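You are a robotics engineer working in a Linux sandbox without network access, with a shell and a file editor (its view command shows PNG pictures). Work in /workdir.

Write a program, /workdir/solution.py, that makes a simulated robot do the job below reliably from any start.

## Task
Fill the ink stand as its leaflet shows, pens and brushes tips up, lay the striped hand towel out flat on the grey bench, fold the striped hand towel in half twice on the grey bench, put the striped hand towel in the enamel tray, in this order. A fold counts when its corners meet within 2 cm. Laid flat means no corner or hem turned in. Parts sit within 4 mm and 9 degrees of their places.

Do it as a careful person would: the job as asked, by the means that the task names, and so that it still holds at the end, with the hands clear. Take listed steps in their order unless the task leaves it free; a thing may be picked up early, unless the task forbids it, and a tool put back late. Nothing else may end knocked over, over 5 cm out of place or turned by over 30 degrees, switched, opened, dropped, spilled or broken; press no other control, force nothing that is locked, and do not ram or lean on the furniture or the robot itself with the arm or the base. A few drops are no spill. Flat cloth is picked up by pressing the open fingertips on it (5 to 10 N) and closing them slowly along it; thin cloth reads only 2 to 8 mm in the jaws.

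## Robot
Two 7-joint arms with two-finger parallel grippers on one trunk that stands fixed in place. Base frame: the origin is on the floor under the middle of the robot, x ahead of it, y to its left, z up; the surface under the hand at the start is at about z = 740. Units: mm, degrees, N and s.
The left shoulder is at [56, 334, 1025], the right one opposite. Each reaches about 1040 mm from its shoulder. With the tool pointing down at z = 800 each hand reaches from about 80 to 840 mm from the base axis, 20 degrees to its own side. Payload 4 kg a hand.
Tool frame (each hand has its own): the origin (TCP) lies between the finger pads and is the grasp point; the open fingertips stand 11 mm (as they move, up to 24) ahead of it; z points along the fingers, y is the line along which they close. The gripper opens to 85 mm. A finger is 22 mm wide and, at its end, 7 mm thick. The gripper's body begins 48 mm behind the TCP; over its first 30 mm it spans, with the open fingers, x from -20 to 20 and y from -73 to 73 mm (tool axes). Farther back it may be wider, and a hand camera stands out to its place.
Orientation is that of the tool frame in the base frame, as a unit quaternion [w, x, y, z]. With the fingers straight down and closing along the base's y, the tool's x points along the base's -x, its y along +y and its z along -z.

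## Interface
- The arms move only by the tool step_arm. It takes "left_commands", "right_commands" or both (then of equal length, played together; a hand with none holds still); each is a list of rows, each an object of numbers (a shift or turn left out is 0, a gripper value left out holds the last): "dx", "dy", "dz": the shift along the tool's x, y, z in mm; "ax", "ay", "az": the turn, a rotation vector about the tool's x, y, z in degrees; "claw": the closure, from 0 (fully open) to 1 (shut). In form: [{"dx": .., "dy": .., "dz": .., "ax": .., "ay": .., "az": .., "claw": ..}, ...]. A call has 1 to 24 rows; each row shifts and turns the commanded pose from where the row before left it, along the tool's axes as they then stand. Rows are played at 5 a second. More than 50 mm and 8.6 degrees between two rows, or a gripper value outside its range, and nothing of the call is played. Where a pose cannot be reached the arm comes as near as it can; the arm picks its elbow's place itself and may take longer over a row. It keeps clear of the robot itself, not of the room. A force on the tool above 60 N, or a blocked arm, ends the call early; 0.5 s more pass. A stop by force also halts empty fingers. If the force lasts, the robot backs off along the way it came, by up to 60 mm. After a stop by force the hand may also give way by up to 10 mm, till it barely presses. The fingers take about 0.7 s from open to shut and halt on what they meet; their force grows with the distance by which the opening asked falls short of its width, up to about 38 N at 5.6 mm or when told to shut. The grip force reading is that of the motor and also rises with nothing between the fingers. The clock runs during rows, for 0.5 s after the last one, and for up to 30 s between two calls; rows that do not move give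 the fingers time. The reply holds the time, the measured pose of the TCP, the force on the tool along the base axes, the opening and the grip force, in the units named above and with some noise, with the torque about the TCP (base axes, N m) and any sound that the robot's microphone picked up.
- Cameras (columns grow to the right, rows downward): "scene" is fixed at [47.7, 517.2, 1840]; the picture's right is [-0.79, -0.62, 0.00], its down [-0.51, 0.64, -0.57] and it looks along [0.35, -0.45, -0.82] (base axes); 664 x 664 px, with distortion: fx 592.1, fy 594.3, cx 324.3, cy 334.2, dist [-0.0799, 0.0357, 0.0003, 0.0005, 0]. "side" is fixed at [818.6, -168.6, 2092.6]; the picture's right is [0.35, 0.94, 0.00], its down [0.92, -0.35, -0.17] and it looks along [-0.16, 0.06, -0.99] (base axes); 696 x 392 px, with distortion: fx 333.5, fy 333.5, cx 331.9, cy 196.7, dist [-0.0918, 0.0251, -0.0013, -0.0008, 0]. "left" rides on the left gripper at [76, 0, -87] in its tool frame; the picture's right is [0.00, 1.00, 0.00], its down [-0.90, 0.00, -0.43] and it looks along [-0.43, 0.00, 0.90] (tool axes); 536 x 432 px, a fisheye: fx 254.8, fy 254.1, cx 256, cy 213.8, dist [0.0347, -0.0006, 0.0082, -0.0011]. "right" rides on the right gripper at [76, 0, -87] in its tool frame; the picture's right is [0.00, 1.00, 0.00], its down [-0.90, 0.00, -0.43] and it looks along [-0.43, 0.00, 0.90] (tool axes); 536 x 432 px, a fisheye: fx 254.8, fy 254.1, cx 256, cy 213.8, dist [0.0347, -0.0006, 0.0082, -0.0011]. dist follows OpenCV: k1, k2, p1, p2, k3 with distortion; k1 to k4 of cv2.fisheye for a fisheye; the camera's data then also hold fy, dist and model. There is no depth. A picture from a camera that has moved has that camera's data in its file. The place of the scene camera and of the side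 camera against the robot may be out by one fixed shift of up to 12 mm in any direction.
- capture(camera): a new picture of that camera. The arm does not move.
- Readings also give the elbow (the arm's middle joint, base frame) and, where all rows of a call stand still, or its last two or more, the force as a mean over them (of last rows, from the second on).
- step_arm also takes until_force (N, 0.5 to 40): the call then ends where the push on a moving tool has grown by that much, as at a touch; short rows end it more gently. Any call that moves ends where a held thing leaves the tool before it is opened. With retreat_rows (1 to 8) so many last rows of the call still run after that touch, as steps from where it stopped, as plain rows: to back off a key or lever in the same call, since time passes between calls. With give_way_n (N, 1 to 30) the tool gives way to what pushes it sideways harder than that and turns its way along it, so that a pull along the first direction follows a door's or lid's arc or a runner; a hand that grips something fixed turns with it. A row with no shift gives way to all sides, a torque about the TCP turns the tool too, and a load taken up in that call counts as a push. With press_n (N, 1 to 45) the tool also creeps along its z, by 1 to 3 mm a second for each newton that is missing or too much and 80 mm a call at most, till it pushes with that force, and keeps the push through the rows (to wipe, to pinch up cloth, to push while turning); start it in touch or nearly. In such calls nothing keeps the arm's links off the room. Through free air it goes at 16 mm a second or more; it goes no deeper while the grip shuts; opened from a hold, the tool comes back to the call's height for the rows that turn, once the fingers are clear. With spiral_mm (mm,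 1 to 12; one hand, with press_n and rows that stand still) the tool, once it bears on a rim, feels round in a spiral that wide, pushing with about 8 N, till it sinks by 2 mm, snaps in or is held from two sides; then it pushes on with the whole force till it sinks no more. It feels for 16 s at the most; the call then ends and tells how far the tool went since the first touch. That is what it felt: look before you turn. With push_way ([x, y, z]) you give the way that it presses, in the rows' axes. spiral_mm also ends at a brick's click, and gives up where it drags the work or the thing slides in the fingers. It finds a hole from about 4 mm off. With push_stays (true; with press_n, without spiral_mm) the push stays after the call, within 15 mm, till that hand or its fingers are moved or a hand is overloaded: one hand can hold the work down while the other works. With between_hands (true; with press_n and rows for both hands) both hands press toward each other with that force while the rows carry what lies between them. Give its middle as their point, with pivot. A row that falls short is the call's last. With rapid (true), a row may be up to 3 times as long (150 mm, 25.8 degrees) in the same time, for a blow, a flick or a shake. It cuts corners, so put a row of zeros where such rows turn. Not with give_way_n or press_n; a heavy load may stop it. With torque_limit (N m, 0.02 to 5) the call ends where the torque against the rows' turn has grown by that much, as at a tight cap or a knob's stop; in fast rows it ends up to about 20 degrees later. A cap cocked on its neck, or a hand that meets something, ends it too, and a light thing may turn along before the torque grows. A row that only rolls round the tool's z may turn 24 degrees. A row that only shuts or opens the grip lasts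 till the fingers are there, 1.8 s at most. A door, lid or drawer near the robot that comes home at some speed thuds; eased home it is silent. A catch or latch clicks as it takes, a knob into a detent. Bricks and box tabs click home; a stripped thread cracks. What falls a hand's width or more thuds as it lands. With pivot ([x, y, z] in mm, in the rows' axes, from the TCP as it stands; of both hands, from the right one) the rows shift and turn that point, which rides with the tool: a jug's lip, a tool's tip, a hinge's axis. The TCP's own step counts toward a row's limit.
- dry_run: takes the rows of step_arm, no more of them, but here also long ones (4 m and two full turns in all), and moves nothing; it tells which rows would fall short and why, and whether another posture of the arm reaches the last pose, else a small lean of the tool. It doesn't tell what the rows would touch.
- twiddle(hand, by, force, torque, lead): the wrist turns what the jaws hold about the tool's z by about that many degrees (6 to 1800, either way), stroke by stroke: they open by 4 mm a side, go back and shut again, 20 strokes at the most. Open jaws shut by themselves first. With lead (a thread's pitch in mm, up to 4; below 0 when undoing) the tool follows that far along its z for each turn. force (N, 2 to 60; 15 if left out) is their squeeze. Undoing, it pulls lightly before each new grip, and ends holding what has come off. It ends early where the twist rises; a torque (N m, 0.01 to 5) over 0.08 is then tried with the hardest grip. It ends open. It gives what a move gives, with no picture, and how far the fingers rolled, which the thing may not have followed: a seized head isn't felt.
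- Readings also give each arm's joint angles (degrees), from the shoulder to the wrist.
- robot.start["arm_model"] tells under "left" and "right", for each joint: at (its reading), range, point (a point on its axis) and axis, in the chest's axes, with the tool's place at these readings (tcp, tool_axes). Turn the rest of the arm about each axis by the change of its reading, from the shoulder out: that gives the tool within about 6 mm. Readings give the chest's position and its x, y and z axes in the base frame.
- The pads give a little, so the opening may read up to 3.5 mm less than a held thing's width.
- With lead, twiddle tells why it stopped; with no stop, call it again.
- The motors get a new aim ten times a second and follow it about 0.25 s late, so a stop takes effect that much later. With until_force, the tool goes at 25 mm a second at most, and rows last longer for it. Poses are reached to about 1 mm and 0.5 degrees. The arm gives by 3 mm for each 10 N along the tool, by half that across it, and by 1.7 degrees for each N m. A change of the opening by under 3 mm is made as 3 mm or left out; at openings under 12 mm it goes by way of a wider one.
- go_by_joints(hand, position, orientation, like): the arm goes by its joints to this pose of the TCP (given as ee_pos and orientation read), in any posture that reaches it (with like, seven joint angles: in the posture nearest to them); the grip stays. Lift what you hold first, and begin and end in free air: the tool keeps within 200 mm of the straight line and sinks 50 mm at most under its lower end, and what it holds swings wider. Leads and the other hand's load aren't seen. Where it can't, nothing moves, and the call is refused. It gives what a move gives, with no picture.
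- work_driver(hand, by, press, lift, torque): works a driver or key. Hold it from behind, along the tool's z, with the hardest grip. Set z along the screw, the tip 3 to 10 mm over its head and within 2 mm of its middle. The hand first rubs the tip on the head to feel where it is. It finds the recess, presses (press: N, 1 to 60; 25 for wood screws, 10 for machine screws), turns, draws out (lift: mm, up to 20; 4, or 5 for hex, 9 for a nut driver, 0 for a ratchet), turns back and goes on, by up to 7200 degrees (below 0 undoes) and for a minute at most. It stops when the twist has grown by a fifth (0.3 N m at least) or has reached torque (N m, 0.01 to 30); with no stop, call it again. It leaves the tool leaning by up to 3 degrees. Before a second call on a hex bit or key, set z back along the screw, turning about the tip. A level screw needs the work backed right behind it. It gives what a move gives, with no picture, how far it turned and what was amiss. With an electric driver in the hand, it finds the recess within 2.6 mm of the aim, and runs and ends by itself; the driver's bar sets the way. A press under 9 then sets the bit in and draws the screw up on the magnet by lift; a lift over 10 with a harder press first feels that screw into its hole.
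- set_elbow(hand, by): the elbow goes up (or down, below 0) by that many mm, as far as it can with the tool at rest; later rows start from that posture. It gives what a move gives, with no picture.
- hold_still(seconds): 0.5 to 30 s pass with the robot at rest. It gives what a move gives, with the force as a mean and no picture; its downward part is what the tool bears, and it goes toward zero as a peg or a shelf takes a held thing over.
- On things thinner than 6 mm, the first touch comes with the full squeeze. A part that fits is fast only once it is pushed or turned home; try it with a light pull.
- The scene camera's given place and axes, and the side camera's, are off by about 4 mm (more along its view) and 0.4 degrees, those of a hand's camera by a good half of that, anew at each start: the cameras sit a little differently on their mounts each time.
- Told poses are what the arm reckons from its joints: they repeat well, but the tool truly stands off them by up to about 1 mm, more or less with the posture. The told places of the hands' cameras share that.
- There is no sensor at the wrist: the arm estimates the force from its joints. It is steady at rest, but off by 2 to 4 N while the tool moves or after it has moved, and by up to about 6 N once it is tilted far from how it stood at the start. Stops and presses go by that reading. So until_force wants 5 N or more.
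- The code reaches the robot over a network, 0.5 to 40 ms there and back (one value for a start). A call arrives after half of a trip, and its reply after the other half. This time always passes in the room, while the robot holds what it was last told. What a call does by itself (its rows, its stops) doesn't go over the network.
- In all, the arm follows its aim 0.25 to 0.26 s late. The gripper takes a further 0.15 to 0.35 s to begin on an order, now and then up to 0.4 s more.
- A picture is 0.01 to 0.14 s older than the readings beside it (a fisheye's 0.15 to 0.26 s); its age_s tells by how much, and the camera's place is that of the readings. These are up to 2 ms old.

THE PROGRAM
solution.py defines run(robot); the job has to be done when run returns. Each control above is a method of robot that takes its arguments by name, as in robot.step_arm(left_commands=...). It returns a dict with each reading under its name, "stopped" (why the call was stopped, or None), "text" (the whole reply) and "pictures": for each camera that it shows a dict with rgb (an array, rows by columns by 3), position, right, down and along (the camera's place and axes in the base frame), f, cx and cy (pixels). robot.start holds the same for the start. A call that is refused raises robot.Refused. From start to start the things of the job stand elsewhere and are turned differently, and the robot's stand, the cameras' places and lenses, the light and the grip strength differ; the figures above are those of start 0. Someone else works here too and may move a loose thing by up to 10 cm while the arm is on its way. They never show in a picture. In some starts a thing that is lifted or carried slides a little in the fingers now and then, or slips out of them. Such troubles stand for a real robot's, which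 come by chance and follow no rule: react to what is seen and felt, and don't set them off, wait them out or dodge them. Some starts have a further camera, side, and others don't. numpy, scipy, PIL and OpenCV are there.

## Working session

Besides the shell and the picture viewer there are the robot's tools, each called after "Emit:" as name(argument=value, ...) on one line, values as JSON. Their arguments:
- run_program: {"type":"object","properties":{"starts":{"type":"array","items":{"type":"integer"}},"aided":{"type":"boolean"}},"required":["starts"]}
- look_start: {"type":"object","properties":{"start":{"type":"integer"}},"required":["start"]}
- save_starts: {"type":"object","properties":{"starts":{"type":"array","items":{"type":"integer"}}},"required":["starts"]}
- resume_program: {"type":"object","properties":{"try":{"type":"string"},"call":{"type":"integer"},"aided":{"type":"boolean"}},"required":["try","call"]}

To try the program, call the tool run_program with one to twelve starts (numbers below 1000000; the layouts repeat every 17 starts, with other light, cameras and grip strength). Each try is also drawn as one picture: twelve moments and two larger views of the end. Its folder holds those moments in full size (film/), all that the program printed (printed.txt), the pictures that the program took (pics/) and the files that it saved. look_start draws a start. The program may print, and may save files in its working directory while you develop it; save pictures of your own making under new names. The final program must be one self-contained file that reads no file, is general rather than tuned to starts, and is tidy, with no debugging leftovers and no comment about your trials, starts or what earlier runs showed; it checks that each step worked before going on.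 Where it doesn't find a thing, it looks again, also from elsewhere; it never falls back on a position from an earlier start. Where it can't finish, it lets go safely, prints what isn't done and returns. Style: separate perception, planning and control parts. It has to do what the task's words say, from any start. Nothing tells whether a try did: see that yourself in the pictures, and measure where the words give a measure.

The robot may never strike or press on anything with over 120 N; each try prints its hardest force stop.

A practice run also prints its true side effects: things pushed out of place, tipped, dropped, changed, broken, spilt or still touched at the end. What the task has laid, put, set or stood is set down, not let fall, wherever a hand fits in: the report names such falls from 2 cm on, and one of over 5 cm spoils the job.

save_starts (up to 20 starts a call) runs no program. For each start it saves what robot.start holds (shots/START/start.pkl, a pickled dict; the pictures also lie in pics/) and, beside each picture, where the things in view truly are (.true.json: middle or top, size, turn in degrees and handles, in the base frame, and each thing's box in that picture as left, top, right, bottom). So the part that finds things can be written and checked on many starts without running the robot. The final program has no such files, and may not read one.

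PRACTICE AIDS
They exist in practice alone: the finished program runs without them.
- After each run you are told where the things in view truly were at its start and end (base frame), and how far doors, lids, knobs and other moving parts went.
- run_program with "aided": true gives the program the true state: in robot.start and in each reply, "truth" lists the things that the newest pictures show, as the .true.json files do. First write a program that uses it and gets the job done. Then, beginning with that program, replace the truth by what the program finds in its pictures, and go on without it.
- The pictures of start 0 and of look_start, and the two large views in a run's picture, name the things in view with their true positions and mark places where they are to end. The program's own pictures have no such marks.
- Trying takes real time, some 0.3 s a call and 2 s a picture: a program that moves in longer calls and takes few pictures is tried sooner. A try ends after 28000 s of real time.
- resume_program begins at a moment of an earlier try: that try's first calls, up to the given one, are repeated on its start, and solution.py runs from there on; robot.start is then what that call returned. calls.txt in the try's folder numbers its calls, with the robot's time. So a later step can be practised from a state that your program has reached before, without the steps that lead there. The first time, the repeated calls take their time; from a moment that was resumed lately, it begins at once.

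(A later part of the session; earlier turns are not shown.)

```bash
cd /workdir; cat src/b4_towel.py src/d_hands.py
```

```text
# --------------------------------------------------------------------------------------
# Perception: the towel
# --------------------------------------------------------------------------------------

TOWEL_LENGTH, TOWEL_WIDTH = 354.0, 256.0
STRIPE_PERIOD, STRIPE_WIDTH = 44.4, 8.0
CLOTH_Z = BENCH_Z + 1.5
SIDES = ((1, 1), (1, -1), (-1, 1), (-1, -1))


@dataclass
class Corner:
    """A corner of the towel with the ways of its two hems. Stripes run along the short hem; at one end one lies on it."""
    point: np.ndarray
    long: np.ndarray
    short: np.ndarray
    striped: bool
    score: float
    height: float = 0.0
    free: float = 0.0

    def inside(self, along_long, along_short):
        return self.point + self.long * along_long + self.short * along_short


def grid(first, second):
    return np.stack(np.meshgrid(first, second), -1).reshape(-1, 2).astype(float)


class Cloth:
    """The towel as it shows in one view, seen from above at the level where it lies."""

    def __init__(self, view, scene, middle, level=CLOTH_Z, tray=False):
        self.view = view
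        self.plan = plan = Plan([view], middle - [240.0, 330.0], middle + [240.0, 330.0], level, 1.0)
        light, red, blue = np.moveaxis(plan.tones, -1, 0)
        self.stripe = np.clip((blue - red - 0.08) / 0.3, 0.0, 1.0) * (red < 0.0) * (blue + red < 0.2)
        cream = np.maximum((red - blue - 0.03) / 0.08, (light - 0.06) / 0.14) * (red < 0.14) * (blue > -0.17) * (light > -0.7)
        self.cover = np.clip(np.maximum(cream, 2.0 * self.stripe), 0.0, 1.0)
        other = ~plan.seen | (plan.xy[..., 0] < scene.front - 14.0)
        if scene.tray is not None and not tray:
            other |= plan.inside(footprint(scene.tray, TRAY_SIZE + 16.0))
        if scene.stand is not None:
            other |= plan.inside(footprint(scene.stand, STAND_SIZE + 2.0))
        other |= scene.resample(scene.behind, plan)
        pieces = blobs(opened(closed((self.cover > 0.5) & ~other, 3), 3), 2500)
        self.mask = max(pieces, key=lambda piece: self.stripe[piece].sum(), default=np.zeros_like(other))
        self.mask = ndimage.binary_fill_holes(self.mask)
        self.cover = np.where(shrunk(self.mask, 3), 1.0, self.cover * grown(self.mask, 4)).astype(np.float32)
        self.hidden = grown(other, 2)
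        self.at_edge = plan.area(self.mask & (plan.xy[..., 0] < scene.front + 9.0)) > 200.0

    @property
    def area(self):
        return self.plan.area(self.mask)

    def covered(self, points):
        """The share of these points that the towel covers, of those that are in view."""
        seen = self.plan.values(self.hidden, points) < 0.5
        return float((self.plan.values(self.mask, points)[seen] > 0.5).sum() / max(1, seen.sum()))

    def stripes(self):
        return opened((self.stripe > 0.6) & self.mask, 1)

    def outline(self):
        contours, _ = cv2.findContours(self.mask.astype(np.uint8), cv2.RETR_EXTERNAL, cv2.CHAIN_APPROX_NONE)
        return self.plan.points(max(contours, key=len)[:, 0]) if contours else np.zeros((0, 2))

    def stripe_heading(self):
        """The way the stripes run, from -90 to 90, and how well they agree on it, from 0 to 1."""
        along_x, along_y = np.gradient(cv2.GaussianBlur(self.stripe.astype(np.float32), (0, 0), 2.0))
        doubled = ((along_x + 1j * along_y) ** 2)[shrunk(self.mask, 8)]
        return wrap(np.degrees(np.angle(doubled.sum())) / 2 + 90.0, 180.0), abs(doubled.sum()) / (abs(doubled).sum() + 1e-9)

    def shear(self, frame):
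        """By how many degrees the open towel's stripes stand off square to its long hems."""
        local = frame.local(np.c_[self.outline(), np.zeros(len(self.outline()))])
        hems = [local[(np.abs(local[:, 0] - side * TOWEL_WIDTH / 2) < 15.0) & (np.abs(local[:, 1]) < TOWEL_LENGTH / 2 - 25.0)] for side in (1, -1)]
        slopes = [np.polyfit(hem[:, 1], hem[:, 0], 1)[0] for hem in hems if len(hem) > 200]
        return float(self.stripe_heading()[0] - frame.yaw + np.degrees(np.mean(slopes))) if slopes else 0.0

    def tips(self):
        """Points a little inside the ends that stick out farthest, and last the middle."""
        core = self.plan.xy[shrunk(self.mask, 13)]
        if len(core) == 0:
            return []
        middle, tips = core.mean(0), []
        ends = [core[np.argmax(core @ way(angle))] for angle in range(0, 360, 15)]
        for end in sorted(ends, key=lambda end: -distance(end, middle)):
            if all(distance(end, tip) > 50.0 for tip in tips):
                tips.append(end)
        return tips + [core[np.linalg.norm(core - middle, axis=1).argmin()]]

    def corner_scores(self, points, longs, shorts, striped):
        """How well bare bench, cloth and stripes lie around each of these would-be corners, from 0 to 1."""
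        def mean(image, offsets):
            return self.plan.values(image, points[:, None] + offsets[:, :1] * longs[:, None] + offsets[:, 1:] * shorts[:, None]).mean(1)

        along, across = np.arange(2.0, 31.0, 4.0), np.arange(4.0, 27.0, 5.0)
        first = 0.0 if striped else STRIPE_PERIOD - STRIPE_WIDTH
        bare = 1.0 - np.maximum(self.cover, 0.5 * self.hidden)
        score = mean(bare, grid(along, [-2.5, -6.0])) * mean(bare, grid([-2.5, -6.0], along))
        score *= mean(self.cover, grid(along, [2.0, 5.0])) * mean(self.cover, grid([2.0, 5.0], along))
        score *= 1.0 - mean(self.stripe, grid(np.arange(13.0 if striped else 4.0, 31.0, 3.0), across))
        return score * (0.35 + 0.65 * mean(self.stripe, grid([first + 2.5, first + 5.5], across)))

    def free_hem(self, corner):
        """How far from a corner its short hem runs along bare bench, with no other layer over it."""
        along = np.arange(6.0, 80.0, 2.0)
        first = 0.0 if corner.striped else STRIPE_PERIOD - STRIPE_WIDTH

        def most(image, offsets):
            return np.max([self.plan.values(image, corner.inside(offset, along[:, None])) for offset in offsets], 0)

        clear = (most(1.0 - self.cover, (-4.0, -8.0, -12.0)) > 0.5) & (most(self.stripe, first + np.arange(-6.0, 15.0, 3.0)) > 0.4)
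        return float(along[np.argmin(np.r_[clear[:-1], False])])

    def best_corner(self, point, inward, reach, swing, kinds):
        """The likeliest corner near a point, with its bisector near the heading `inward`."""
        best = None
        for step, turn_step in ((2.0, 5.0), (0.7, 1.7)):
            steps, angles = np.arange(-reach, reach + 0.1, step), inward + np.arange(-swing, swing + 0.1, turn_step)
            points = np.repeat(point + grid(steps, steps), len(angles), 0)
            angles = np.tile(angles, len(steps) ** 2)
            for striped, sense in kinds:
                longs, shorts = way(angles - 45.0 * sense).T, way(angles + 45.0 * sense).T
                scores = self.corner_scores(points, longs, shorts, striped)
                index = scores.argmax()
                if best is None or scores[index] > best.score:
                    best = Corner(points[index], longs[index], shorts[index], striped, float(scores[index]))
            point, inward, reach, swing, kinds = best.point, heading(best.long + best.short), 1.4, 3.4, [kind_of(best)]
        return best

    def corners(self, least=0.25):
        """The corners that lie free on the bench, the clearest first."""
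        outline, found = self.outline(), []
        before, after = np.roll(outline, 16, 0) - outline, np.roll(outline, -16, 0) - outline
        bend = (before * after).sum(1) / (np.linalg.norm(before, axis=1) * np.linalg.norm(after, axis=1) + 1e-6)
        convex = self.plan.values(self.mask, outline + (before + after) / 4) > 0.5 if len(outline) else []
        for index in np.flatnonzero((bend > -0.62) & (bend == ndimage.maximum_filter1d(bend, 21, mode="wrap")) & convex):
            inward = heading(unit(before[index]) + unit(after[index]))
            corner = self.best_corner(outline[index] - way(inward), inward, 6.0, 20.0, [(striped, sense) for striped in (True, False) for sense in (1, -1)])
            if corner.score > least and all(distance(corner.point, other.point) > 12.0 for other in found):
                found.append(corner)
        return sorted(found, key=lambda corner: -corner.score)


def kind_of(corner):
    return corner.striped, int(np.sign(wrap(heading(corner.short) - heading(corner.long))))


def seen_twice(first, second, corner):
    """The corner where two views agree on it: one that stands off the bench shows at different places in them."""
    near, far = first.view.camera.point, second.view.camera.point
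    best = None
    for height in np.arange(0.0, 56.0, 5.0):
        point = near + (at(corner.point, CLOTH_Z) - near) * (1.0 - height / (near[2] - CLOTH_Z))
        shown = far + (point - far) * (far[2] - CLOTH_Z) / (far[2] - point[2])
        other = second.best_corner(shown[:2], heading(corner.long + corner.short), 2.0, 5.0, [kind_of(corner)])
        if best is None or other.score > best.score:
            best = other
    rays = np.array([near - at(corner.point, CLOTH_Z), far - at(best.point, CLOTH_Z)])
    slopes = rays[:, :2] / rays[:, 2:]
    height = float(np.clip((best.point - corner.point) @ (slopes[0] - slopes[1]) / np.sum((slopes[0] - slopes[1]) ** 2), 0.0, 60.0))
    point = corner.point + slopes[0] * height if height > 15.0 else (corner.point + best.point) / 2
    return Corner(point, corner.long, corner.short, corner.striped, (corner.score + best.score) / 2, height, first.free_hem(corner))


def corner_of(frame, x, y):
    """The corner of an open towel on the side x, y (each 1 or -1) of its frame, which has x along the stripes."""
    point = frame.place([x * TOWEL_WIDTH / 2, y * TOWEL_LENGTH / 2, 0.0])[:2]
    return Corner(point, -y * frame.axes[:2, 1], -x * frame.axes[:2, 0], False, 1.0, 0.0, 78.0)


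def rough_frame(cloth):
    """The frame of a towel that lies mostly open, from its stripes and its outline; None if it does not."""
    if cloth.area < 0.45 * TOWEL_LENGTH * TOWEL_WIDTH:
        return None
    yaw, agreement = cloth.stripe_heading()
    axes = turn_z(yaw)[:2, :2]
    low, high = np.percentile(cloth.plan.xy[cloth.mask] @ axes, (0.3, 99.7), axis=0)
    middle = axes @ [high[0] - TOWEL_WIDTH / 2 if cloth.at_edge else (low[0] + high[0]) / 2, (low[1] + high[1]) / 2]
    inside = grid(np.linspace(-0.48, 0.48, 20) * TOWEL_WIDTH, np.linspace(-0.48, 0.48, 28) * TOWEL_LENGTH)
    return level_frame(middle, BENCH_Z, yaw) if agreement > 0.85 and cloth.covered(middle + inside @ axes.T) > 0.86 else None


def open_frame(cloth, corners):
    """If the towel lies mostly open: its frame, and by their sides those of its corners that lie out."""
    rough, found = rough_frame(cloth), {}
    if rough is None:
        return None, found
    for side in SIDES:
        near = [corner for corner in corners if corner.score > 0.5 and distance(corner.point, corner_of(rough, *side).point) < 24.0]
        if near and angle_between(near[0].long, corner_of(rough, *side).long) < 25.0:
            found[side] = near[0]
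    if len(found) < 2:
        return rough, {}
    points, sides = np.array([corner.point for corner in found.values()]), np.array(list(found))

    def misses(guess):
        placed = guess[:2] + sides * [TOWEL_WIDTH / 2, TOWEL_LENGTH / 2] @ turn_z(guess[2])[:2, :2].T
        return np.r_[(placed - points).ravel(), guess[2] - rough.yaw]

    fit = least_squares(misses, [*rough.point[:2], rough.yaw], loss="soft_l1", f_scale=3.0)
    lengths = np.linalg.norm(fit.fun[:-1].reshape(-1, 2), axis=1)
    return level_frame(fit.x[:2], BENCH_Z, fit.x[2]), {side: corner for (side, corner), length in zip(found.items(), lengths) if length < 10.5}


def lies_flat(cloth, frame, found, curl):
    """Whether all corners lie out, none curled higher than `curl`, and the towel covers its frame up to the rim on all sides."""
    if len(found) < 4 or max(corner.height for corner in found.values()) > curl:
        return False
    along = np.linspace(-1.0, 1.0, 30)
    rims = [grid([side], along) for side in (1, -1)] + [grid(along, [side]) for side in (1, -1)]
    return all(cloth.covered(frame.point[:2] + rim * [TOWEL_WIDTH / 2 - 11.0, TOWEL_LENGTH / 2 - 11.0] @ frame.axes[:2, :2].T) > 0.9 for rim in rims)


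@dataclass
class Folded:
    """The outline of the folded towel: a frame with x across its long side, its size, and how much of that it fills."""
    frame: Pose
    breadth: float
    depth: float
    filled: float

    @classmethod
    def of(cls, cloth):
        if not cloth.mask.any():
            return None
        middle, angle, breadth, depth = cloth.plan.rectangle(cloth.mask)
        return cls(level_frame(middle, BENCH_Z, wrap(angle - 90.0, 180.0)), breadth, depth, cloth.area / (breadth * depth))

    def measures(self, size, spare):
        """Whether it has about this breadth and depth: layers that miss each other make it larger."""
        excess = np.array([self.breadth, self.depth]) - size
        return bool(((-10.0 < excess) & (excess < spare)).all() and self.filled > 0.86 and abs(self.frame.yaw) < 25.0)


def lies_in_tray(cloth, tray):
    """Whether the stripes show inside the tray alone, on a patch the size of the folded towel."""
    stripes = cloth.stripes()
    if cloth.plan.area(stripes) < 2.0 * STRIPE_WIDTH * TOWEL_WIDTH / 2:
        return False
    _, _, length, width = cloth.plan.rectangle(stripes)
    outside = stripes & ~cloth.plan.inside(footprint(tray, TRAY_SIZE))
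    return bool(cloth.plan.area(outside) < 60.0 and length < 200.0 and width < 160.0)


def corner_merit(corner):
    """How sure a pinch there is to take this corner and nothing else."""
    return corner.score + min(corner.free, 50.0) / 100.0
# --------------------------------------------------------------------------------------
# Control: the arms
# --------------------------------------------------------------------------------------

class Hands:
    """Plays paths of tool poses on the arms and keeps track of the commanded poses."""

    ROWS_PER_CALL = 24

    def __init__(self, robot):
        self.robot = robot
        self.reading = robot.start
        self.arms = {hand: Arm(robot.start, hand) for hand in HANDS}
        self.aim = {hand: self.pose(hand) for hand in HANDS}

    def pose(self, hand):
        w, x, y, z = self.reading[hand + "_orientation"]
        return Pose(np.array(self.reading[hand + "_ee_pos"], float), Rotation.from_quat([x, y, z, w]).as_matrix())

    def joints(self, hand):
        return np.array(self.reading[hand + "_joint angles"], float)

    def opening(self, hand):
        return float(self.reading[hand + "_gripper_width"])

    def grip_force(self, hand):
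        return float(self.reading[hand + "_grasp_force"])

    def picture(self, camera):
        return self.robot.capture(camera=camera)["pictures"][camera]

    def rest(self, seconds=0.5):
        self.reading = {**self.reading, **self.robot.hold_still(seconds=seconds)}

    def forget_press(self, hands):
        """After a press the commanded pose is not known; in free air it is the measured one."""
        for hand in hands:
            self.aim[hand] = Pose(self.pose(hand).point, self.aim[hand].axes)

    def swing(self, hand, goal, joints):
        """Go by the joints into a posture, in as many parts as keep each near a straight line; tell whether it got there."""
        arm, first = self.arms[hand], self.joints(hand)
        bulge = np.linalg.norm(arm.links((first + joints) / 2)[0].point - (self.aim[hand].point + goal.point) / 2)
        parts = 1 + int(np.sqrt(bulge / 95.0))
        for part in range(1, parts + 1):
            like = first + (joints - first) * part / parts
            pose = goal if part == parts else arm.links(like)[0]
            x, y, z, w = Rotation.from_matrix(pose.axes).as_quat().tolist()
            try:
                reply = self.robot.go_by_joints(hand=hand, position=pose.point.tolist(), orientation=[w, x, y, z], like=like.tolist())
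            except self.robot.Refused:
                return False
            self.reading = {**self.reading, **reply}
            self.aim[hand] = self.pose(hand)
            if reply["stopped"]:
                return False
        return True

    def play(self, paths, openings=None, **options):
        """Play one pose per row for each hand in `paths`; return why it stopped, or None."""
        length = len(next(iter(paths.values())))
        for first in range(0, length, self.ROWS_PER_CALL):
            commands = {}
            for hand, path in paths.items():
                rows = []
                for index in range(first, min(length, first + self.ROWS_PER_CALL)):
                    last, pose = self.aim[hand], path[index]
                    swing = Rotation.from_matrix(last.axes.T @ pose.axes).as_rotvec(degrees=True)
                    row = dict(zip(("dx", "dy", "dz", "ax", "ay", "az"), map(float, [*last.local(pose.point), *swing])))
                    if openings is not None:
                        row["claw"] = float(np.clip(1.0 - openings[index] / 85.0, 0.0, 1.0))
                    rows.append(row)
                    self.aim[hand] = pose
                commands[hand + "_commands"] = rows
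            self.reading = self.robot.step_arm(**commands, **options)
            stopped = self.reading["stopped"] or ("out of reach" if "out of reach" in self.reading["text"] else None)
            for hand in paths:
                if stopped:
                    self.aim[hand] = self.pose(hand)
                elif "press_n" in options:
                    self.aim[hand] = Pose(self.pose(hand).point, self.aim[hand].axes)
            if stopped:
                return stopped
        return None

    def follow(self, routes, step=45.0, opening=None, **options):
        """Go through waypoints in straight lines; the hands pass theirs at the same time."""
        paths = {hand: [] for hand in routes}
        last = dict(self.aim)
        for waypoints in zip(*routes.values()):
            goals = dict(zip(routes, waypoints))
            rows = max(rows_needed(hand, last[hand], goals[hand], step) for hand in routes)
            for hand in routes:
                paths[hand] += line_of(hand, last[hand], goals[hand], rows)
            last.update(goals)
        length = len(next(iter(paths.values())))
        return self.play(paths, None if opening is None else [opening] * length, **options)

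    def move(self, hand, *waypoints, **options):
        return self.follow({hand: waypoints}, **options)

    def stay(self, hands, rows, opening=None, **options):
        paths = {hand: [self.aim[hand]] * rows for hand in hands}
        return self.play(paths, None if opening is None else [opening] * rows, **options)
```

```bash
cd /workdir; cat src/z_log.py src/y4.py src/y5.py src/y6.py src/x7.py src/x6.py; cat mk.sh lr.sh tw.sh; cat var.txt
```

```text
import sys as _sys, os as _os, re as _re, pickle as _pickle, time as _time
np.set_printoptions(precision=1, suppress=True, linewidth=220)
_logf = open('log.txt', 'w', buffering=1)
_print = print
def log(*a): _print(*a, file=_logf)
try: RUN, START = [int(a) for a in _re.findall(r'\d+', _os.path.basename(_os.getcwd()))[:2]]
except Exception: RUN = START = 0
LIMIT = 700
class Spy:
    def __init__(s, robot):
        if 'arm_model' not in robot.start: robot.start.update({k: v for k, v in _pickle.load(open('/workdir/shots/%d/start.pkl' % (START % 17), 'rb')).items() if k in ('arm_model',)})
        s.r = robot; s.start = robot.start; s.Refused = robot.Refused; s.n = 0; s.T = {}; s.last = robot.start; s.note(robot.start); s.t0 = _time.time()
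    def note(s, o):
        for t in o.get('truth') or []: s.T[t['name']] = t
    def step_arm(s, **k):
        if s.last['t'] - s.start['t'] > LIMIT: raise TimeoutError('limit')
        o = s.r.step_arm(**k); s.n += 1; s.note(o); s.last = o
        opt = {a: (np.round(np.asarray(b, float), 2).tolist()) for a, b in k.items() if not a.endswith('_commands')}
        for h in HANDS:
            if h + '_commands' in k:
                ex = [l[:110] for l in o['text'].split('\n') if ('out of reach' in l or 'first touch' in l or 'sound' in l or 'short' in l or 'clear of' in l)]
                el = o[h + '_elbow']; s.wall = s.T['grey bench']['top'][1] - 590 if 'grey bench' in s.T else -9999
                if 'passed its' in (o['stopped'] or '') or 'block' in (o['stopped'] or ''): ex.append('STOP %s %s %s' % (np.array(o[h + '_joint angles']), el, o['stopped']))
                if el[2] < 1000 or el[1] < s.wall + 130: ex.append('ELBOW %s' % el)
                log('  #%d t%.0f %s' % (s.n, o['t'], h[0].upper()), len(k[h + '_commands']), np.array(o[h + '_ee_pos']), 'w%.1f g%.0f' % (o[h + '_gripper_width'], o[h + '_grasp_force']), 'F', np.array(o[h + '_wrist_force']), opt or '', (o['stopped'] or '')[8:90], *ex)
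        return o
    def capture(s, camera):
        o = s.r.capture(camera=camera); s.n += 1; s.note(o)
        rec = {k: v for k, v in s.last.items() if k.endswith(('_pos', '_orientation', '_width', 'angles'))}
        rec['truth'] = o.get('truth'); rec['tag'] = _sys._getframe(3).f_code.co_name + '<' + _sys._getframe(4).f_code.co_name; W = getattr(s, 'worker', None)
        if W and camera in HANDS: rec['mount'] = W.mount_error[camera]; rec['bench'] = W.bench_tone[camera]
        _pickle.dump(rec, open('cap%03d.pkl' % s.n, 'wb'))
        log('  #%d cap' % s.n, camera, rec['tag'], 'wall %.0f' % (_time.time() - s.t0))
        return o
    def __getattr__(s, n):
        f = getattr(s.r, n)
        def g(**k):
            try: o = f(**k)
            except s.Refused as e: log('* REFUSED', n, str(e)[:300]); raise
            s.n += 1; s.note(o); s.last = {**s.last, **o}
            if n != 'hold_still': log('  #%d t%.0f' % (s.n, o.get('t', 0)), n, k.get('hand'), np.array(k.get('like', [])), np.array(o.get('%s_joint angles' % k.get('hand'), [])), o.get('stopped'))
            return o
        return g

def note(what, *a):
    T = SPY.T; out = []; part = None
    if sys_caller() in ('TowelWork', 'Spreader', 'Folder'): return towel_note(what, *a)
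    for x in a:
        if isinstance(x, Part): part = x; out.append(x.colour)
        elif isinstance(x, Pose):
            t = T.get(part.name if part else 'ink stand')
            c = x.place(UP * part.shape.height / 2) if part else x.point - UP * 13
            out.append('%s yaw %.1f tilt %.0f' % (c, x.yaw, tilt_of(x)))
            if t: out.append('ERR %s %.1f' % (c - t['centre'], wrap(x.yaw - t['yaw'], 90)))
        elif isinstance(x, np.ndarray): out.append(np.array2string(x, precision=2))
        elif isinstance(x, float): out.append('%.2f' % x)
        else: out.append(x)
    if what == 'examine': out.append('c%.2f' % getattr(fit_part, 'miss', 0))
    if part and what in ('touch', 'spiral', 'seated', 'not seated', 'sight') and part.name in T and 'ink stand' in T:
        t, st = T[part.name], T['ink stand']; F = level_frame(st['centre'], SEAT_Z + part.shape.height / 2, st['yaw'] + 90)
        out.append('TRUE off %s yaw %d tilt %d stand %s %s' % (F.local(t['centre']) - at(part.seat, 0), t['yaw'] - st['yaw'], t['tilt'], st['centre'][:2], st['yaw']))
    log('*', what, *out)

def sys_caller(): return type(_sys._getframe(2).f_locals.get('self')).__name__
def towel_note(what, *a):
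    t = SPY.T.get('striped hand towel', {}); c = np.array(t.get('own_corners', np.zeros((4, 3))), float); out = []
    for x in a:
        if isinstance(x, Cloth):
            out.append('area %.2f' % (x.area / TOWEL_LENGTH / TOWEL_WIDTH)); cl = x
        elif isinstance(x, list) and x and isinstance(x[0], Corner):
            for k in x[:5]:
                d = np.linalg.norm(c[:, :2] - k.point, axis=1); i = d.argmin()
                if k.score > 0.4: out.append('%s%.2f h%.0f f%.0f %s' % ('S' if k.striped else 'C', k.score, k.height, k.free, 'c%d:%.0f' % (i, d[i]) if d[i] < 25 else 'FALSE'))
        elif isinstance(x, Pose): out.append('%s %.1f' % (x.point[:2], x.yaw))
        elif isinstance(x, float): out.append('%.1f' % x)
        elif what == 'open' and isinstance(x, list): out.append(' '.join(''.join('+' if q > 0 else '-' for q in k) for k in x))
        else: out.append(x)
    if what in ('inspect', 'fold seen', 'trail'):
        im = draw_cloth(cl, a[2] if what == 'inspect' else [], c); cv2.imwrite('i%03d.jpg' % SPY.n, im[..., ::-1])
    if what.startswith('fold'): out.append('meet %s' % np.array([np.linalg.norm(c[i] - c[j]) for i, j in ((0, 3), (1, 2), (0, 1), (2, 3), (0, 2), (1, 3))]).astype(int))
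    if what in ('open', 'slid') or what == 'fold plan': out.append('diag %d' % (np.linalg.norm(c[0] - c[2]) - np.linalg.norm(c[1] - c[3])))
    if what.startswith('fold s') or what == 'fold dragged': out.append('y %s' % c[:, 1].astype(int))
    if what in ('released', 'slid') or what.startswith('fold'): out.append('x %s' % (c[:, 0] - SPY.worker.scene.front).astype(int))
    if what == 'took':
        for h in a[0]:
            d = np.linalg.norm(c - tip_of(SPY.worker.hands.pose(h)), axis=1); out.append('%s->c%d:%.0f' % (h[0], d.argmin(), d.min()))
    log('*', '#%d t%.0f' % (SPY.n, SPY.last['t']), what, *out, '| open', t.get('lies_open'), 'top %.0f' % (t.get('top_z', 0) - 740), 'z', (c[:, 2] - 740).astype(int))
def draw_cloth(C, corners, truth):
    t = C.plan.tones; g = t[..., 0] - (t[..., 1] + t[..., 2]) / 3
    im = np.ascontiguousarray(np.uint8(np.clip(np.exp(np.stack([g + t[..., 1], g, g + t[..., 2]], -1)) * 125, 0, 255))); P = C.plan; q = lambda p: tuple(int(round(a)) for a in P.cells(p))
    for p in C.outline()[::3]: im[q(p)[1], q(p)[0]] = (255, 255, 0)
    corners = [c for c in corners if c.score > 0.4]
    for c in corners:
        col = (255, 0, 0) if c.striped else (0, 200, 0)
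        cv2.line(im, q(c.point), q(c.point + c.long * 40), col, 1); cv2.line(im, q(c.point), q(c.point + c.short * 20), col, 1)
    for i, p in enumerate(truth): cv2.circle(im, q(C.view.on_level(C.view.project(np.array(p)), P.z)), 5, [(255, 0, 0), (0, 160, 0), (255, 0, 255), (0, 0, 0)][i], 2)
    im = np.ascontiguousarray(im[::-1, ::-1]); H, W = im.shape[:2]
    for c in corners: u, v = q(c.point); cv2.putText(im, '%d h%d' % (c.score * 100, c.height), (W - u + 5, H - v - 5), 0, 0.55, (255, 255, 0), 1)
    im = np.ascontiguousarray(im[40:-40, 60:-60]); cv2.putText(im, '%d #%d' % (START, SPY.n), (5, 20), 0, 0.7, (255, 255, 255), 2)
    return im
LIMIT=430
def run(robot):
    global SPY
    SPY=robot=Spy(robot); W=robot.worker=Worker(robot)
    try:
        work=TowelWork(W); W.scene.seated=set(PARTS); work.settle(); log('* place',work.place.point,work.place.yaw,W.scene.front)
        for _ in range(3):
            flat=Spreader(work).run(); log('* FLAT')
            if Folder(work).run(flat): log('* DONE'); break
            log('* REDO'); work.give_up_holds()
    except Unfinished as e: log('* UNFINISHED',e)
    except TimeoutError: log('* LIMIT')
    except Exception:
        import traceback; log('* CRASH', traceback.format_exc())
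LIMIT=150; INSET=19.; OPEN2=50.
V=eval(open('/workdir/var.txt').read())
def corners(): return np.array(SPY.T['striped hand towel']['own_corners'], float)
def tell(what, F):
    c=corners(); L=F.local(c); t=SPY.T['striped hand towel']
    log('*', what, 'w%.1f'%SPY.last['right_gripper_width'], 'tip', F.local(tip_of(SPY.worker.hands.pose('right'))).round().astype(int), ' '.join(str(p.round().astype(int)) for p in L), 'meet', np.array([np.linalg.norm(c[i]-c[j]) for i,j in ((0,3),(1,2),(0,1),(2,3),(0,2),(1,3))]).astype(int), 'top %d'%(t['top_z']-740), t['lies_open'])
def snap(name, cam='left'):
    SPY.worker.hands.rest(); o=SPY.r.capture(camera=cam); SPY.n+=1; cv2.imwrite(name+'.jpg', o['pictures'][cam]['rgb'][...,::-1])
def begin(robot):
    global SPY
    SPY=robot=Spy(robot); W=robot.worker=Worker(robot); f='/workdir/v/scene%d.pkl'%START
    import pickle
    if _os.path.exists(f):
        d,W.bench_tone=pickle.load(open(f,'rb'))
        def back(v):
            if isinstance(v,tuple) and v and v[0]=='Pose': return Pose(*v[1:])
            if isinstance(v,tuple) and v and v[0]=='Plan': p=Plan.__new__(Plan); p.__dict__=v[1]; return p
            return v
        W.scene=Scene(**{k:back(v) for k,v in d.items()})
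    else:
        W.survey(); d={k:(('Pose',v.point,v.axes) if isinstance(v,Pose) else ('Plan',v.__dict__) if isinstance(v,Plan) else v) for k,v in W.scene.__dict__.items() if k not in ('spots','seated')}
        pickle.dump((d,W.bench_tone),open(f,'wb'))
    W.scene.seated=set(PARTS); work=TowelWork.__new__(TowelWork); work.worker,work.hands,work.holds,work.misses=W,W.hands,{},0; work.settle(); return W, work
def run(robot):
    try: experiment(robot)
    except Exception:
        import traceback; log('* CRASH', traceback.format_exc())
LIMIT=1000
def run(robot):
    global SPY
    SPY=robot=Spy(robot); W=robot.worker=Worker(robot); filler=StandFiller(W); W.survey()
    for name,step in (('STAND',filler.run),('TOWEL',lambda:put_towel_away(W)),('CHECK',filler.fill),('PARK',W.stand_back)):
        try: step(); log('*',name,'DONE t%.0f'%SPY.last['t'])
        except Unfinished as e: log('*',name,'UNFINISHED',e)
        except TimeoutError: log('* LIMIT'); break
        except Exception:
            import traceback; log('* CRASH', traceback.format_exc())
def experiment(robot):
    v0=V[0]; open('/workdir/var.txt','w').write(repr(V[1:] or V))
    W,work=begin(robot); H=W.hands; scene=W.scene; log('*',v0); front=scene.front
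    G=level_frame((front,0),BENCH_Z,0.); H.rest(); H.stay(['right'],1); c0=corners(); hem=c0[:,0].mean(); mid=c0[:,1].mean()
    v={**dict(tl=7,tr=7,near=13,far=22,op=50,press=9.,dy=0,stages=[[44,38,32],[26,20,14],[3.3]],lift=40,fold=0),**v0}
    span=177-v['near']-v['far']; crease=level_frame((hem+v['near']+span/2,mid+v['dy']),BENCH_Z,90.)
    holds=[Hold(h,None,v['op'],np.zeros(2),h=='left',None,t) for h,t in (('left',v['tl']),('right',v['tr']))]
    for h in holds: h.tool=h.pose(crease,0.,span/2,5+0.1*abs(h.tilt))
    tools={h.hand:h.tool for h in holds}
    plan=Drape(crease,work.edge.shifted([134,0,0]),span-2,114.,40.,work.edge,50.)
    for h in holds[::-1]: W.reach(h.hand,h.tool.shifted(UP*60),Relief(scene),opening=v['op'],then=[h.tool,*plan.route(h)])
    def say(w):
        c=corners(); d=c-c0
        log('*',w,'dy',d[:,1].round().astype(int),'dx',d[:,0].round().astype(int),'gather 03: %.0f 12: %.0f'%(abs(d[0,1]-d[3,1]),abs(d[1,1]-d[2,1])),'w %.1f %.1f'%(H.opening('left'),H.opening('right')),'g %.0f %.0f'%(H.grip_force('left'),H.grip_force('right')),'z %.1f'%(H.pose('left').point[2]-740),'top',SPY.T['striped hand towel']['top_z']-740,'cz',(c[:,2]-740).astype(int))
    H.follow({h:[t] for h,t in tools.items()},until_force=10.); H.stay(tools,5,press_n=v['press']); say('down')
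    for part in v['stages']:
        if part=='up': H.follow({h:[H.aim[h].shifted(UP*5)] for h in tools}); say('up5'); v['press']=0; continue
        H.play({h:[H.aim[h]]*len(part) for h in tools},part,**({'press_n':v['press']} if v['press'] else {})); say('close %s'%part[-1])
    H.follow({h:[H.aim[h].shifted(UP*12)] for h in tools}); H.forget_press(tools); say('up12')
    if v['fold']:
        work.holds={h.hand:h for h in holds}; H.follow({h.hand:plan.lift_route(h) for h in holds},step=20.); say('hangs'); tell('hangs',G)
        H.follow({h.hand:plan.lay_route(h) for h in holds},step=20.); tell('laid',G)
        H.stay(HANDS,2,opening=plan.OPENING); H.follow({h.hand:plan.retreat(h) for h in holds},step=15.); tell('end',G)
    else:
        H.follow({h:[H.aim[h].shifted(UP*v['lift'])] for h in tools},step=15.); say('up'); snap('up%d'%SPY.n,'scene')
def run(robot):
    global SPY
    import time
    SPY=robot=Spy(robot); W=robot.worker=Worker(robot); H=W.hands; arm=H.arms['right']; R=Relief(None)
    log('* wall',time.time()%10000)
    W.reach('left',W.PARKED['left'],R); W.reach('right',W.PARKED['right'],R)
    def go(j,like=True):
        pose=arm.links(j)[0]; x,y,z,w=Rotation.from_matrix(pose.axes).as_quat().tolist(); j0=H.joints('right')
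        mid=[arm.links(j0+(j-j0)*s)[0].point for s in np.linspace(0,1,11)]
        try:
            r=robot.r.go_by_joints(hand='right',position=pose.point.tolist(),orientation=[w,x,y,z],**({'like':list(map(float,j))} if like else {})); H.reading={**H.reading,**r}; H.aim['right']=H.pose('right'); res='ok %s'%H.joints('right')
        except robot.Refused as e: res='REFUSED'
        log('*',j0,'->',j,'z',int(mid[0][2]),int(min(m[2] for m in mid)),int(mid[-1][2]),res); return res!='REFUSED'
    z=1040
    A=Pose(np.array([400.,-123,z]),tool_axes(-90,(0,-50))); B=Pose(np.array([470.,-132,z]),tool_axes(0))
    sw=[20,5,35,-12,20,5][START%6]
    a=arm.posture(A,sw,-1.); b=arm.posture(B,20.,1.)
    if START%2: H.stay(['right'],3,opening=12.7)
    j=H.joints('right')
    for s in (.25,.5,.75,1): go(j+(a-j)*s)
    j=H.joints('right')
    if not go((j+b)/2): go((j+b)/2,False); 
    j=H.joints('right')
    for s in (.2,.4,.6,.8,1): go(j+(b-j)*s)
    log('* wall',time.time()%10000)
#!/bin/bash
cd /workdir; o="src/a_head.py $(ls src/[bc][0-9]*.py) src/d_hands.py $(ls src/e[0-9]*.py)"; for f in "$@"; do o="$o src/$f.py"; done; cat $o > solution.py; python3 -m py_compile solution.py
#!/bin/bash
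# last N resumed runs
cd /workdir; for r in $(ls runs | tail -${1:-1}); do echo "== $r"; grep -a '^\*' runs/$r/log.txt | grep -av '^\* strain' | cut -c3-${W:-190}; done; date
#!/bin/bash
# compact towel summary
grep -a '^\* #\|^\* [A-Z]\|^\* again' runs/$1/log.txt | grep -av 'shaken\|open None' | sed -e 's/^\* //' -e 's/ | open \([0-9.]*\) top \([0-9]*\)/ o\1 T\2/' -e 's/inspect \(.\)[a-z]* area [0-9.]*/in\1/' -e "s/[{}'()]//g" -e 's/, None//g' -e 's/  */ /g' -e 's/\[ /[/g' -e 's/FALSE/X/g' -e 's/ [CS]0\.4[0-9] h[0-9]* f[0-9]* [cX][0-9:]*//g' -e 's/\(took.*\) o[0-9.]* T.*/\1/' -e 's/\(stretched [0-9]*\).*/\1/' -e 's/\(trail .\)[a-z]* area [0-9.]*/\1/' -e 's/\(trail.*\) o[0-9.]* T.*/\1/' -e 's/\(open \[.*\) o[0-9.]* T.*/\1/' -e 's/\(fold plan.*\) meet.*/\1/' | cut -c1-${W:-170}
[{'fold': 1, 'op': 60, 'near': 17, 'stages': [[54, 47, 40, 33, 26, 19, 12, 0, 0]]}]
```

```bash
cd /workdir; cat ed.py; cat k12.py; sed -n 1,102p src/a_head.py; W=200 ./tw.sh 049_start51 | tail -22
```

```text
def sub(f,a,b,n=1):
    f='/workdir/src/'+f+'.py'; s=open(f).read(); assert a in s,(f,a); open(f,'w').write(s.replace(a,b) if n==0 else s.replace(a,b,n))
def cut(f,a,b,new):
    f='/workdir/src/'+f+'.py'; s=open(f).read(); i=s.index(a); j=s.index(b,i) if b else len(s); open(f,'w').write(s[:i]+new+s[j:])
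def add(f,new):
    open('/workdir/src/'+f+'.py','a').write(new)
from sv import *
D=pickle.load(open('v/surv.pkl','rb'))
import time
for st in (0,1,2,3,4,7,8,10,11,12,13,14,16,26):
    V=next(surveys(D[st],st)); S=read_scene(V,None); T=truth(V); t0=time.time()
    if S.stand is None: t=T['ink stand']; S.stand=level_frame(t['centre'],STAND_TOP,t['yaw']+90)
    S.towel=None; S.seated=set(PARTS); S.spots={}
    S.bare=S.bench.copy()
    R=Relief(S,towel=False); P=flat_place(R,S); E=level_frame((S.front,P.point[1]),BENCH_Z,0.0)
    out=[]
    for h in HANDS:
      for inward in (True,False):
        H=Hold(h,None,44,np.zeros(2),inward)
        f=lambda ps:''.join('.' if reachable(h,p,180) else 'X' for p in ps)
        out.append('%s%d %s %s %s %s'%(h[0],inward,f(edge_route(H,E,328)),f(diagonal_route(H,P,400,True)),f(diagonal_route(H,P,400,False)),f([hang_pose(H,P,328),hang_pose(H,P,435)])))
    H=Hold('right',None,44,np.zeros(2),True)
    crease=level_frame(P.point,BENCH_Z,P.yaw+90); span=TOWEL_WIDTH-2*HEM_OFFSET; holds=crease_holds(crease,span,44,0,R); depth=177
    plan=best_drape([Drape(crease,E.shifted([depth+a,0,0]),span-2,depth-14,l,E,63) for l in (40.,34.,28.,22.,15.) for a in (6.,-6.)],holds,R)
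    print(st,int(S.front),P.point[:2].astype(int),int(P.yaw),*out,'|',[h.tilt for h in holds],plan.lean,int(plan.spare(holds,R)),[''.join('.' if reachable(h.hand,p,180) else 'X' for p in plan.route(h)) for h in holds])
"""Fill the ink stand, then flatten the towel, fold it twice and put it in the tray.

The file has four parts: geometry, perception (pictures to poses), planning (poses to
hand poses) and control (the arms, and the steps of the job with their checks).
Units are mm, degrees and N, in the robot's base frame.
"""
from dataclasses import dataclass, field

import cv2
import numpy as np
from scipy import ndimage
from scipy.optimize import least_squares, minimize
from scipy.spatial.transform import Rotation

# --------------------------------------------------------------------------------------
# Geometry
# --------------------------------------------------------------------------------------

BENCH_Z = 740.0
HANDS = ("left", "right")
SIDE = {"left": 1.0, "right": -1.0}
CAMERA_MOUNT = np.array([76.0, 0.0, -87.0])
FINGER_REACH = 24.0
UP = np.array([0.0, 0.0, 1.0])


def unit(vector):
    vector = np.asarray(vector, float)
    return vector / (np.linalg.norm(vector) + 1e-12)


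def heading(vector):
    return float(np.degrees(np.arctan2(vector[1], vector[0])))


def angle_between(a, b):
    return float(np.degrees(np.arccos(np.clip(unit(a) @ unit(b), -1.0, 1.0))))


def way(angle):
    """The level unit vector with this heading."""
    return np.array([np.cos(np.radians(angle)), np.sin(np.radians(angle))])


def wrap(angle, period=360.0, middle=0.0):
    return (angle - middle + period / 2) % period - period / 2 + middle


def turn(vector):
    """The matrix of a rotation vector given in degrees."""
    return Rotation.from_rotvec(vector, degrees=True).as_matrix()


def turn_z(angle):
    return turn([0.0, 0.0, angle])


def at(xy, z):
    return np.array([xy[0], xy[1], z], float)


def distance(a, b):
    """Level distance between two points."""
    return float(np.hypot(a[0] - b[0], a[1] - b[1]))


def tool_axes(facing, lean=(0.0, 0.0)):
    """Tool axes with the camera at heading `facing` and the wrist leaning towards `lean`."""
    return turn([-lean[1], lean[0], 0.0]) @ turn_z(facing) @ np.diag([1.0, -1.0, -1.0])


def facing_and_lean(hand, axes):
    """The inverse of tool_axes, with the facing inside the range of that hand's wrist."""
    back = -axes[:, 2]
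    lean = unit(back[:2]) * np.degrees(np.arccos(np.clip(back[2], -1.0, 1.0)))
    facing = heading(turn([lean[1], -lean[0], 0.0]) @ axes[:, 0])
    return np.array([wrap(facing, middle=-45.0 * SIDE[hand]), *lean])


@dataclass
class Pose:
    """A frame: of a tool, or of a thing."""
    point: np.ndarray
    axes: np.ndarray

    def place(self, local):
        return np.asarray(local, float) @ self.axes.T + self.point

    def local(self, points):
        return (np.asarray(points, float) - self.point) @ self.axes

    def shifted(self, shift):
        return Pose(self.point + np.asarray(shift, float), self.axes)

    def at_height(self, z):
        return Pose(at(self.point, z), self.axes)

    @property
    def yaw(self):
        return heading(self.axes[:, 0])


#449 t770 fold seen area 0.59 in tray [409.2 -346. ] 9.0 False meet [86 83 8 10 89 80] y [-199 -203 -280 -279] x [114 107 85 95] o0.3 T42 z [1 3 25 27]
again
#457 t789 took right: 2.0 r->c3:76
#480 t829 inr C0.97 h2 f54 c1:2 o0.28 T53 z [1 1 9 3]
#485 t845 took right: 2.3, 54.0, 1.0 r->c1:21
#495 t869 inl S0.98 h0 f78 c0:3 S0.97 h5 f78 X o0.48 T80 z [1 46 1 1]
#501 t888 took left: 2.3, 78.0, 1.0 l->c0:21
#504 t894 stretched 331
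#509 t904 trail l True [155, 152, 154]
#511 t906 trail r True [152, 152, 151]
#514 t911 released x [-7 0 172 164] o0.72 T16 z [-80 -77 16 10]
#521 t921 inr S0.80 h5 f78 c3:6 C0.76 h5 f78 c2:8 C0.66 h0 f78 c1:4 o0.72 T16 z [-80 -77 16 10]
#521 t921 open [286.3 -31. ] 1.3 ++ +- 0.1 diag -5
#527 t935 slid diag -4 x [27 24 278 277] o1.0 T16 z [1 1 16 10]
#534 t944 inr S0.92 h8 f78 c3:6 C0.89 h2 f78 c1:3 C0.84 h8 f78 c2:7 S0.68 h3 f78 c0:5 o1.0 T16 z [1 1 16 10]
#534 t944 open [397.9 -29.6] -0.0 ++ +- -+ -- 0.4 diag -4
#534 t944 fold plan [0.0, 0.0] 40.0 [429. -28.7] 0.0 24.1
#543 t971 took left: 2.3, right: 2.0 l->c0:154 r->c3:140
#546 t983 fold laid 40.0 meet [253 256 9 22 247 262] x [27 26 30 47] o0.48 T25 z [1 3 14 1]
#552 t994 fold seen area 0.49 [358.5 -34.8] 0.5 262.2 181.2 94.3 meet [253 255 9 22 246 262] y [85 94 -161 -168] x [27 27 29 46] o0.49 T21 z [1 3 14 1]
#552 t994 fold plan [7.0, 7.0] 40.0 [380. -28.7] 0.0 23.2
LIMIT
```

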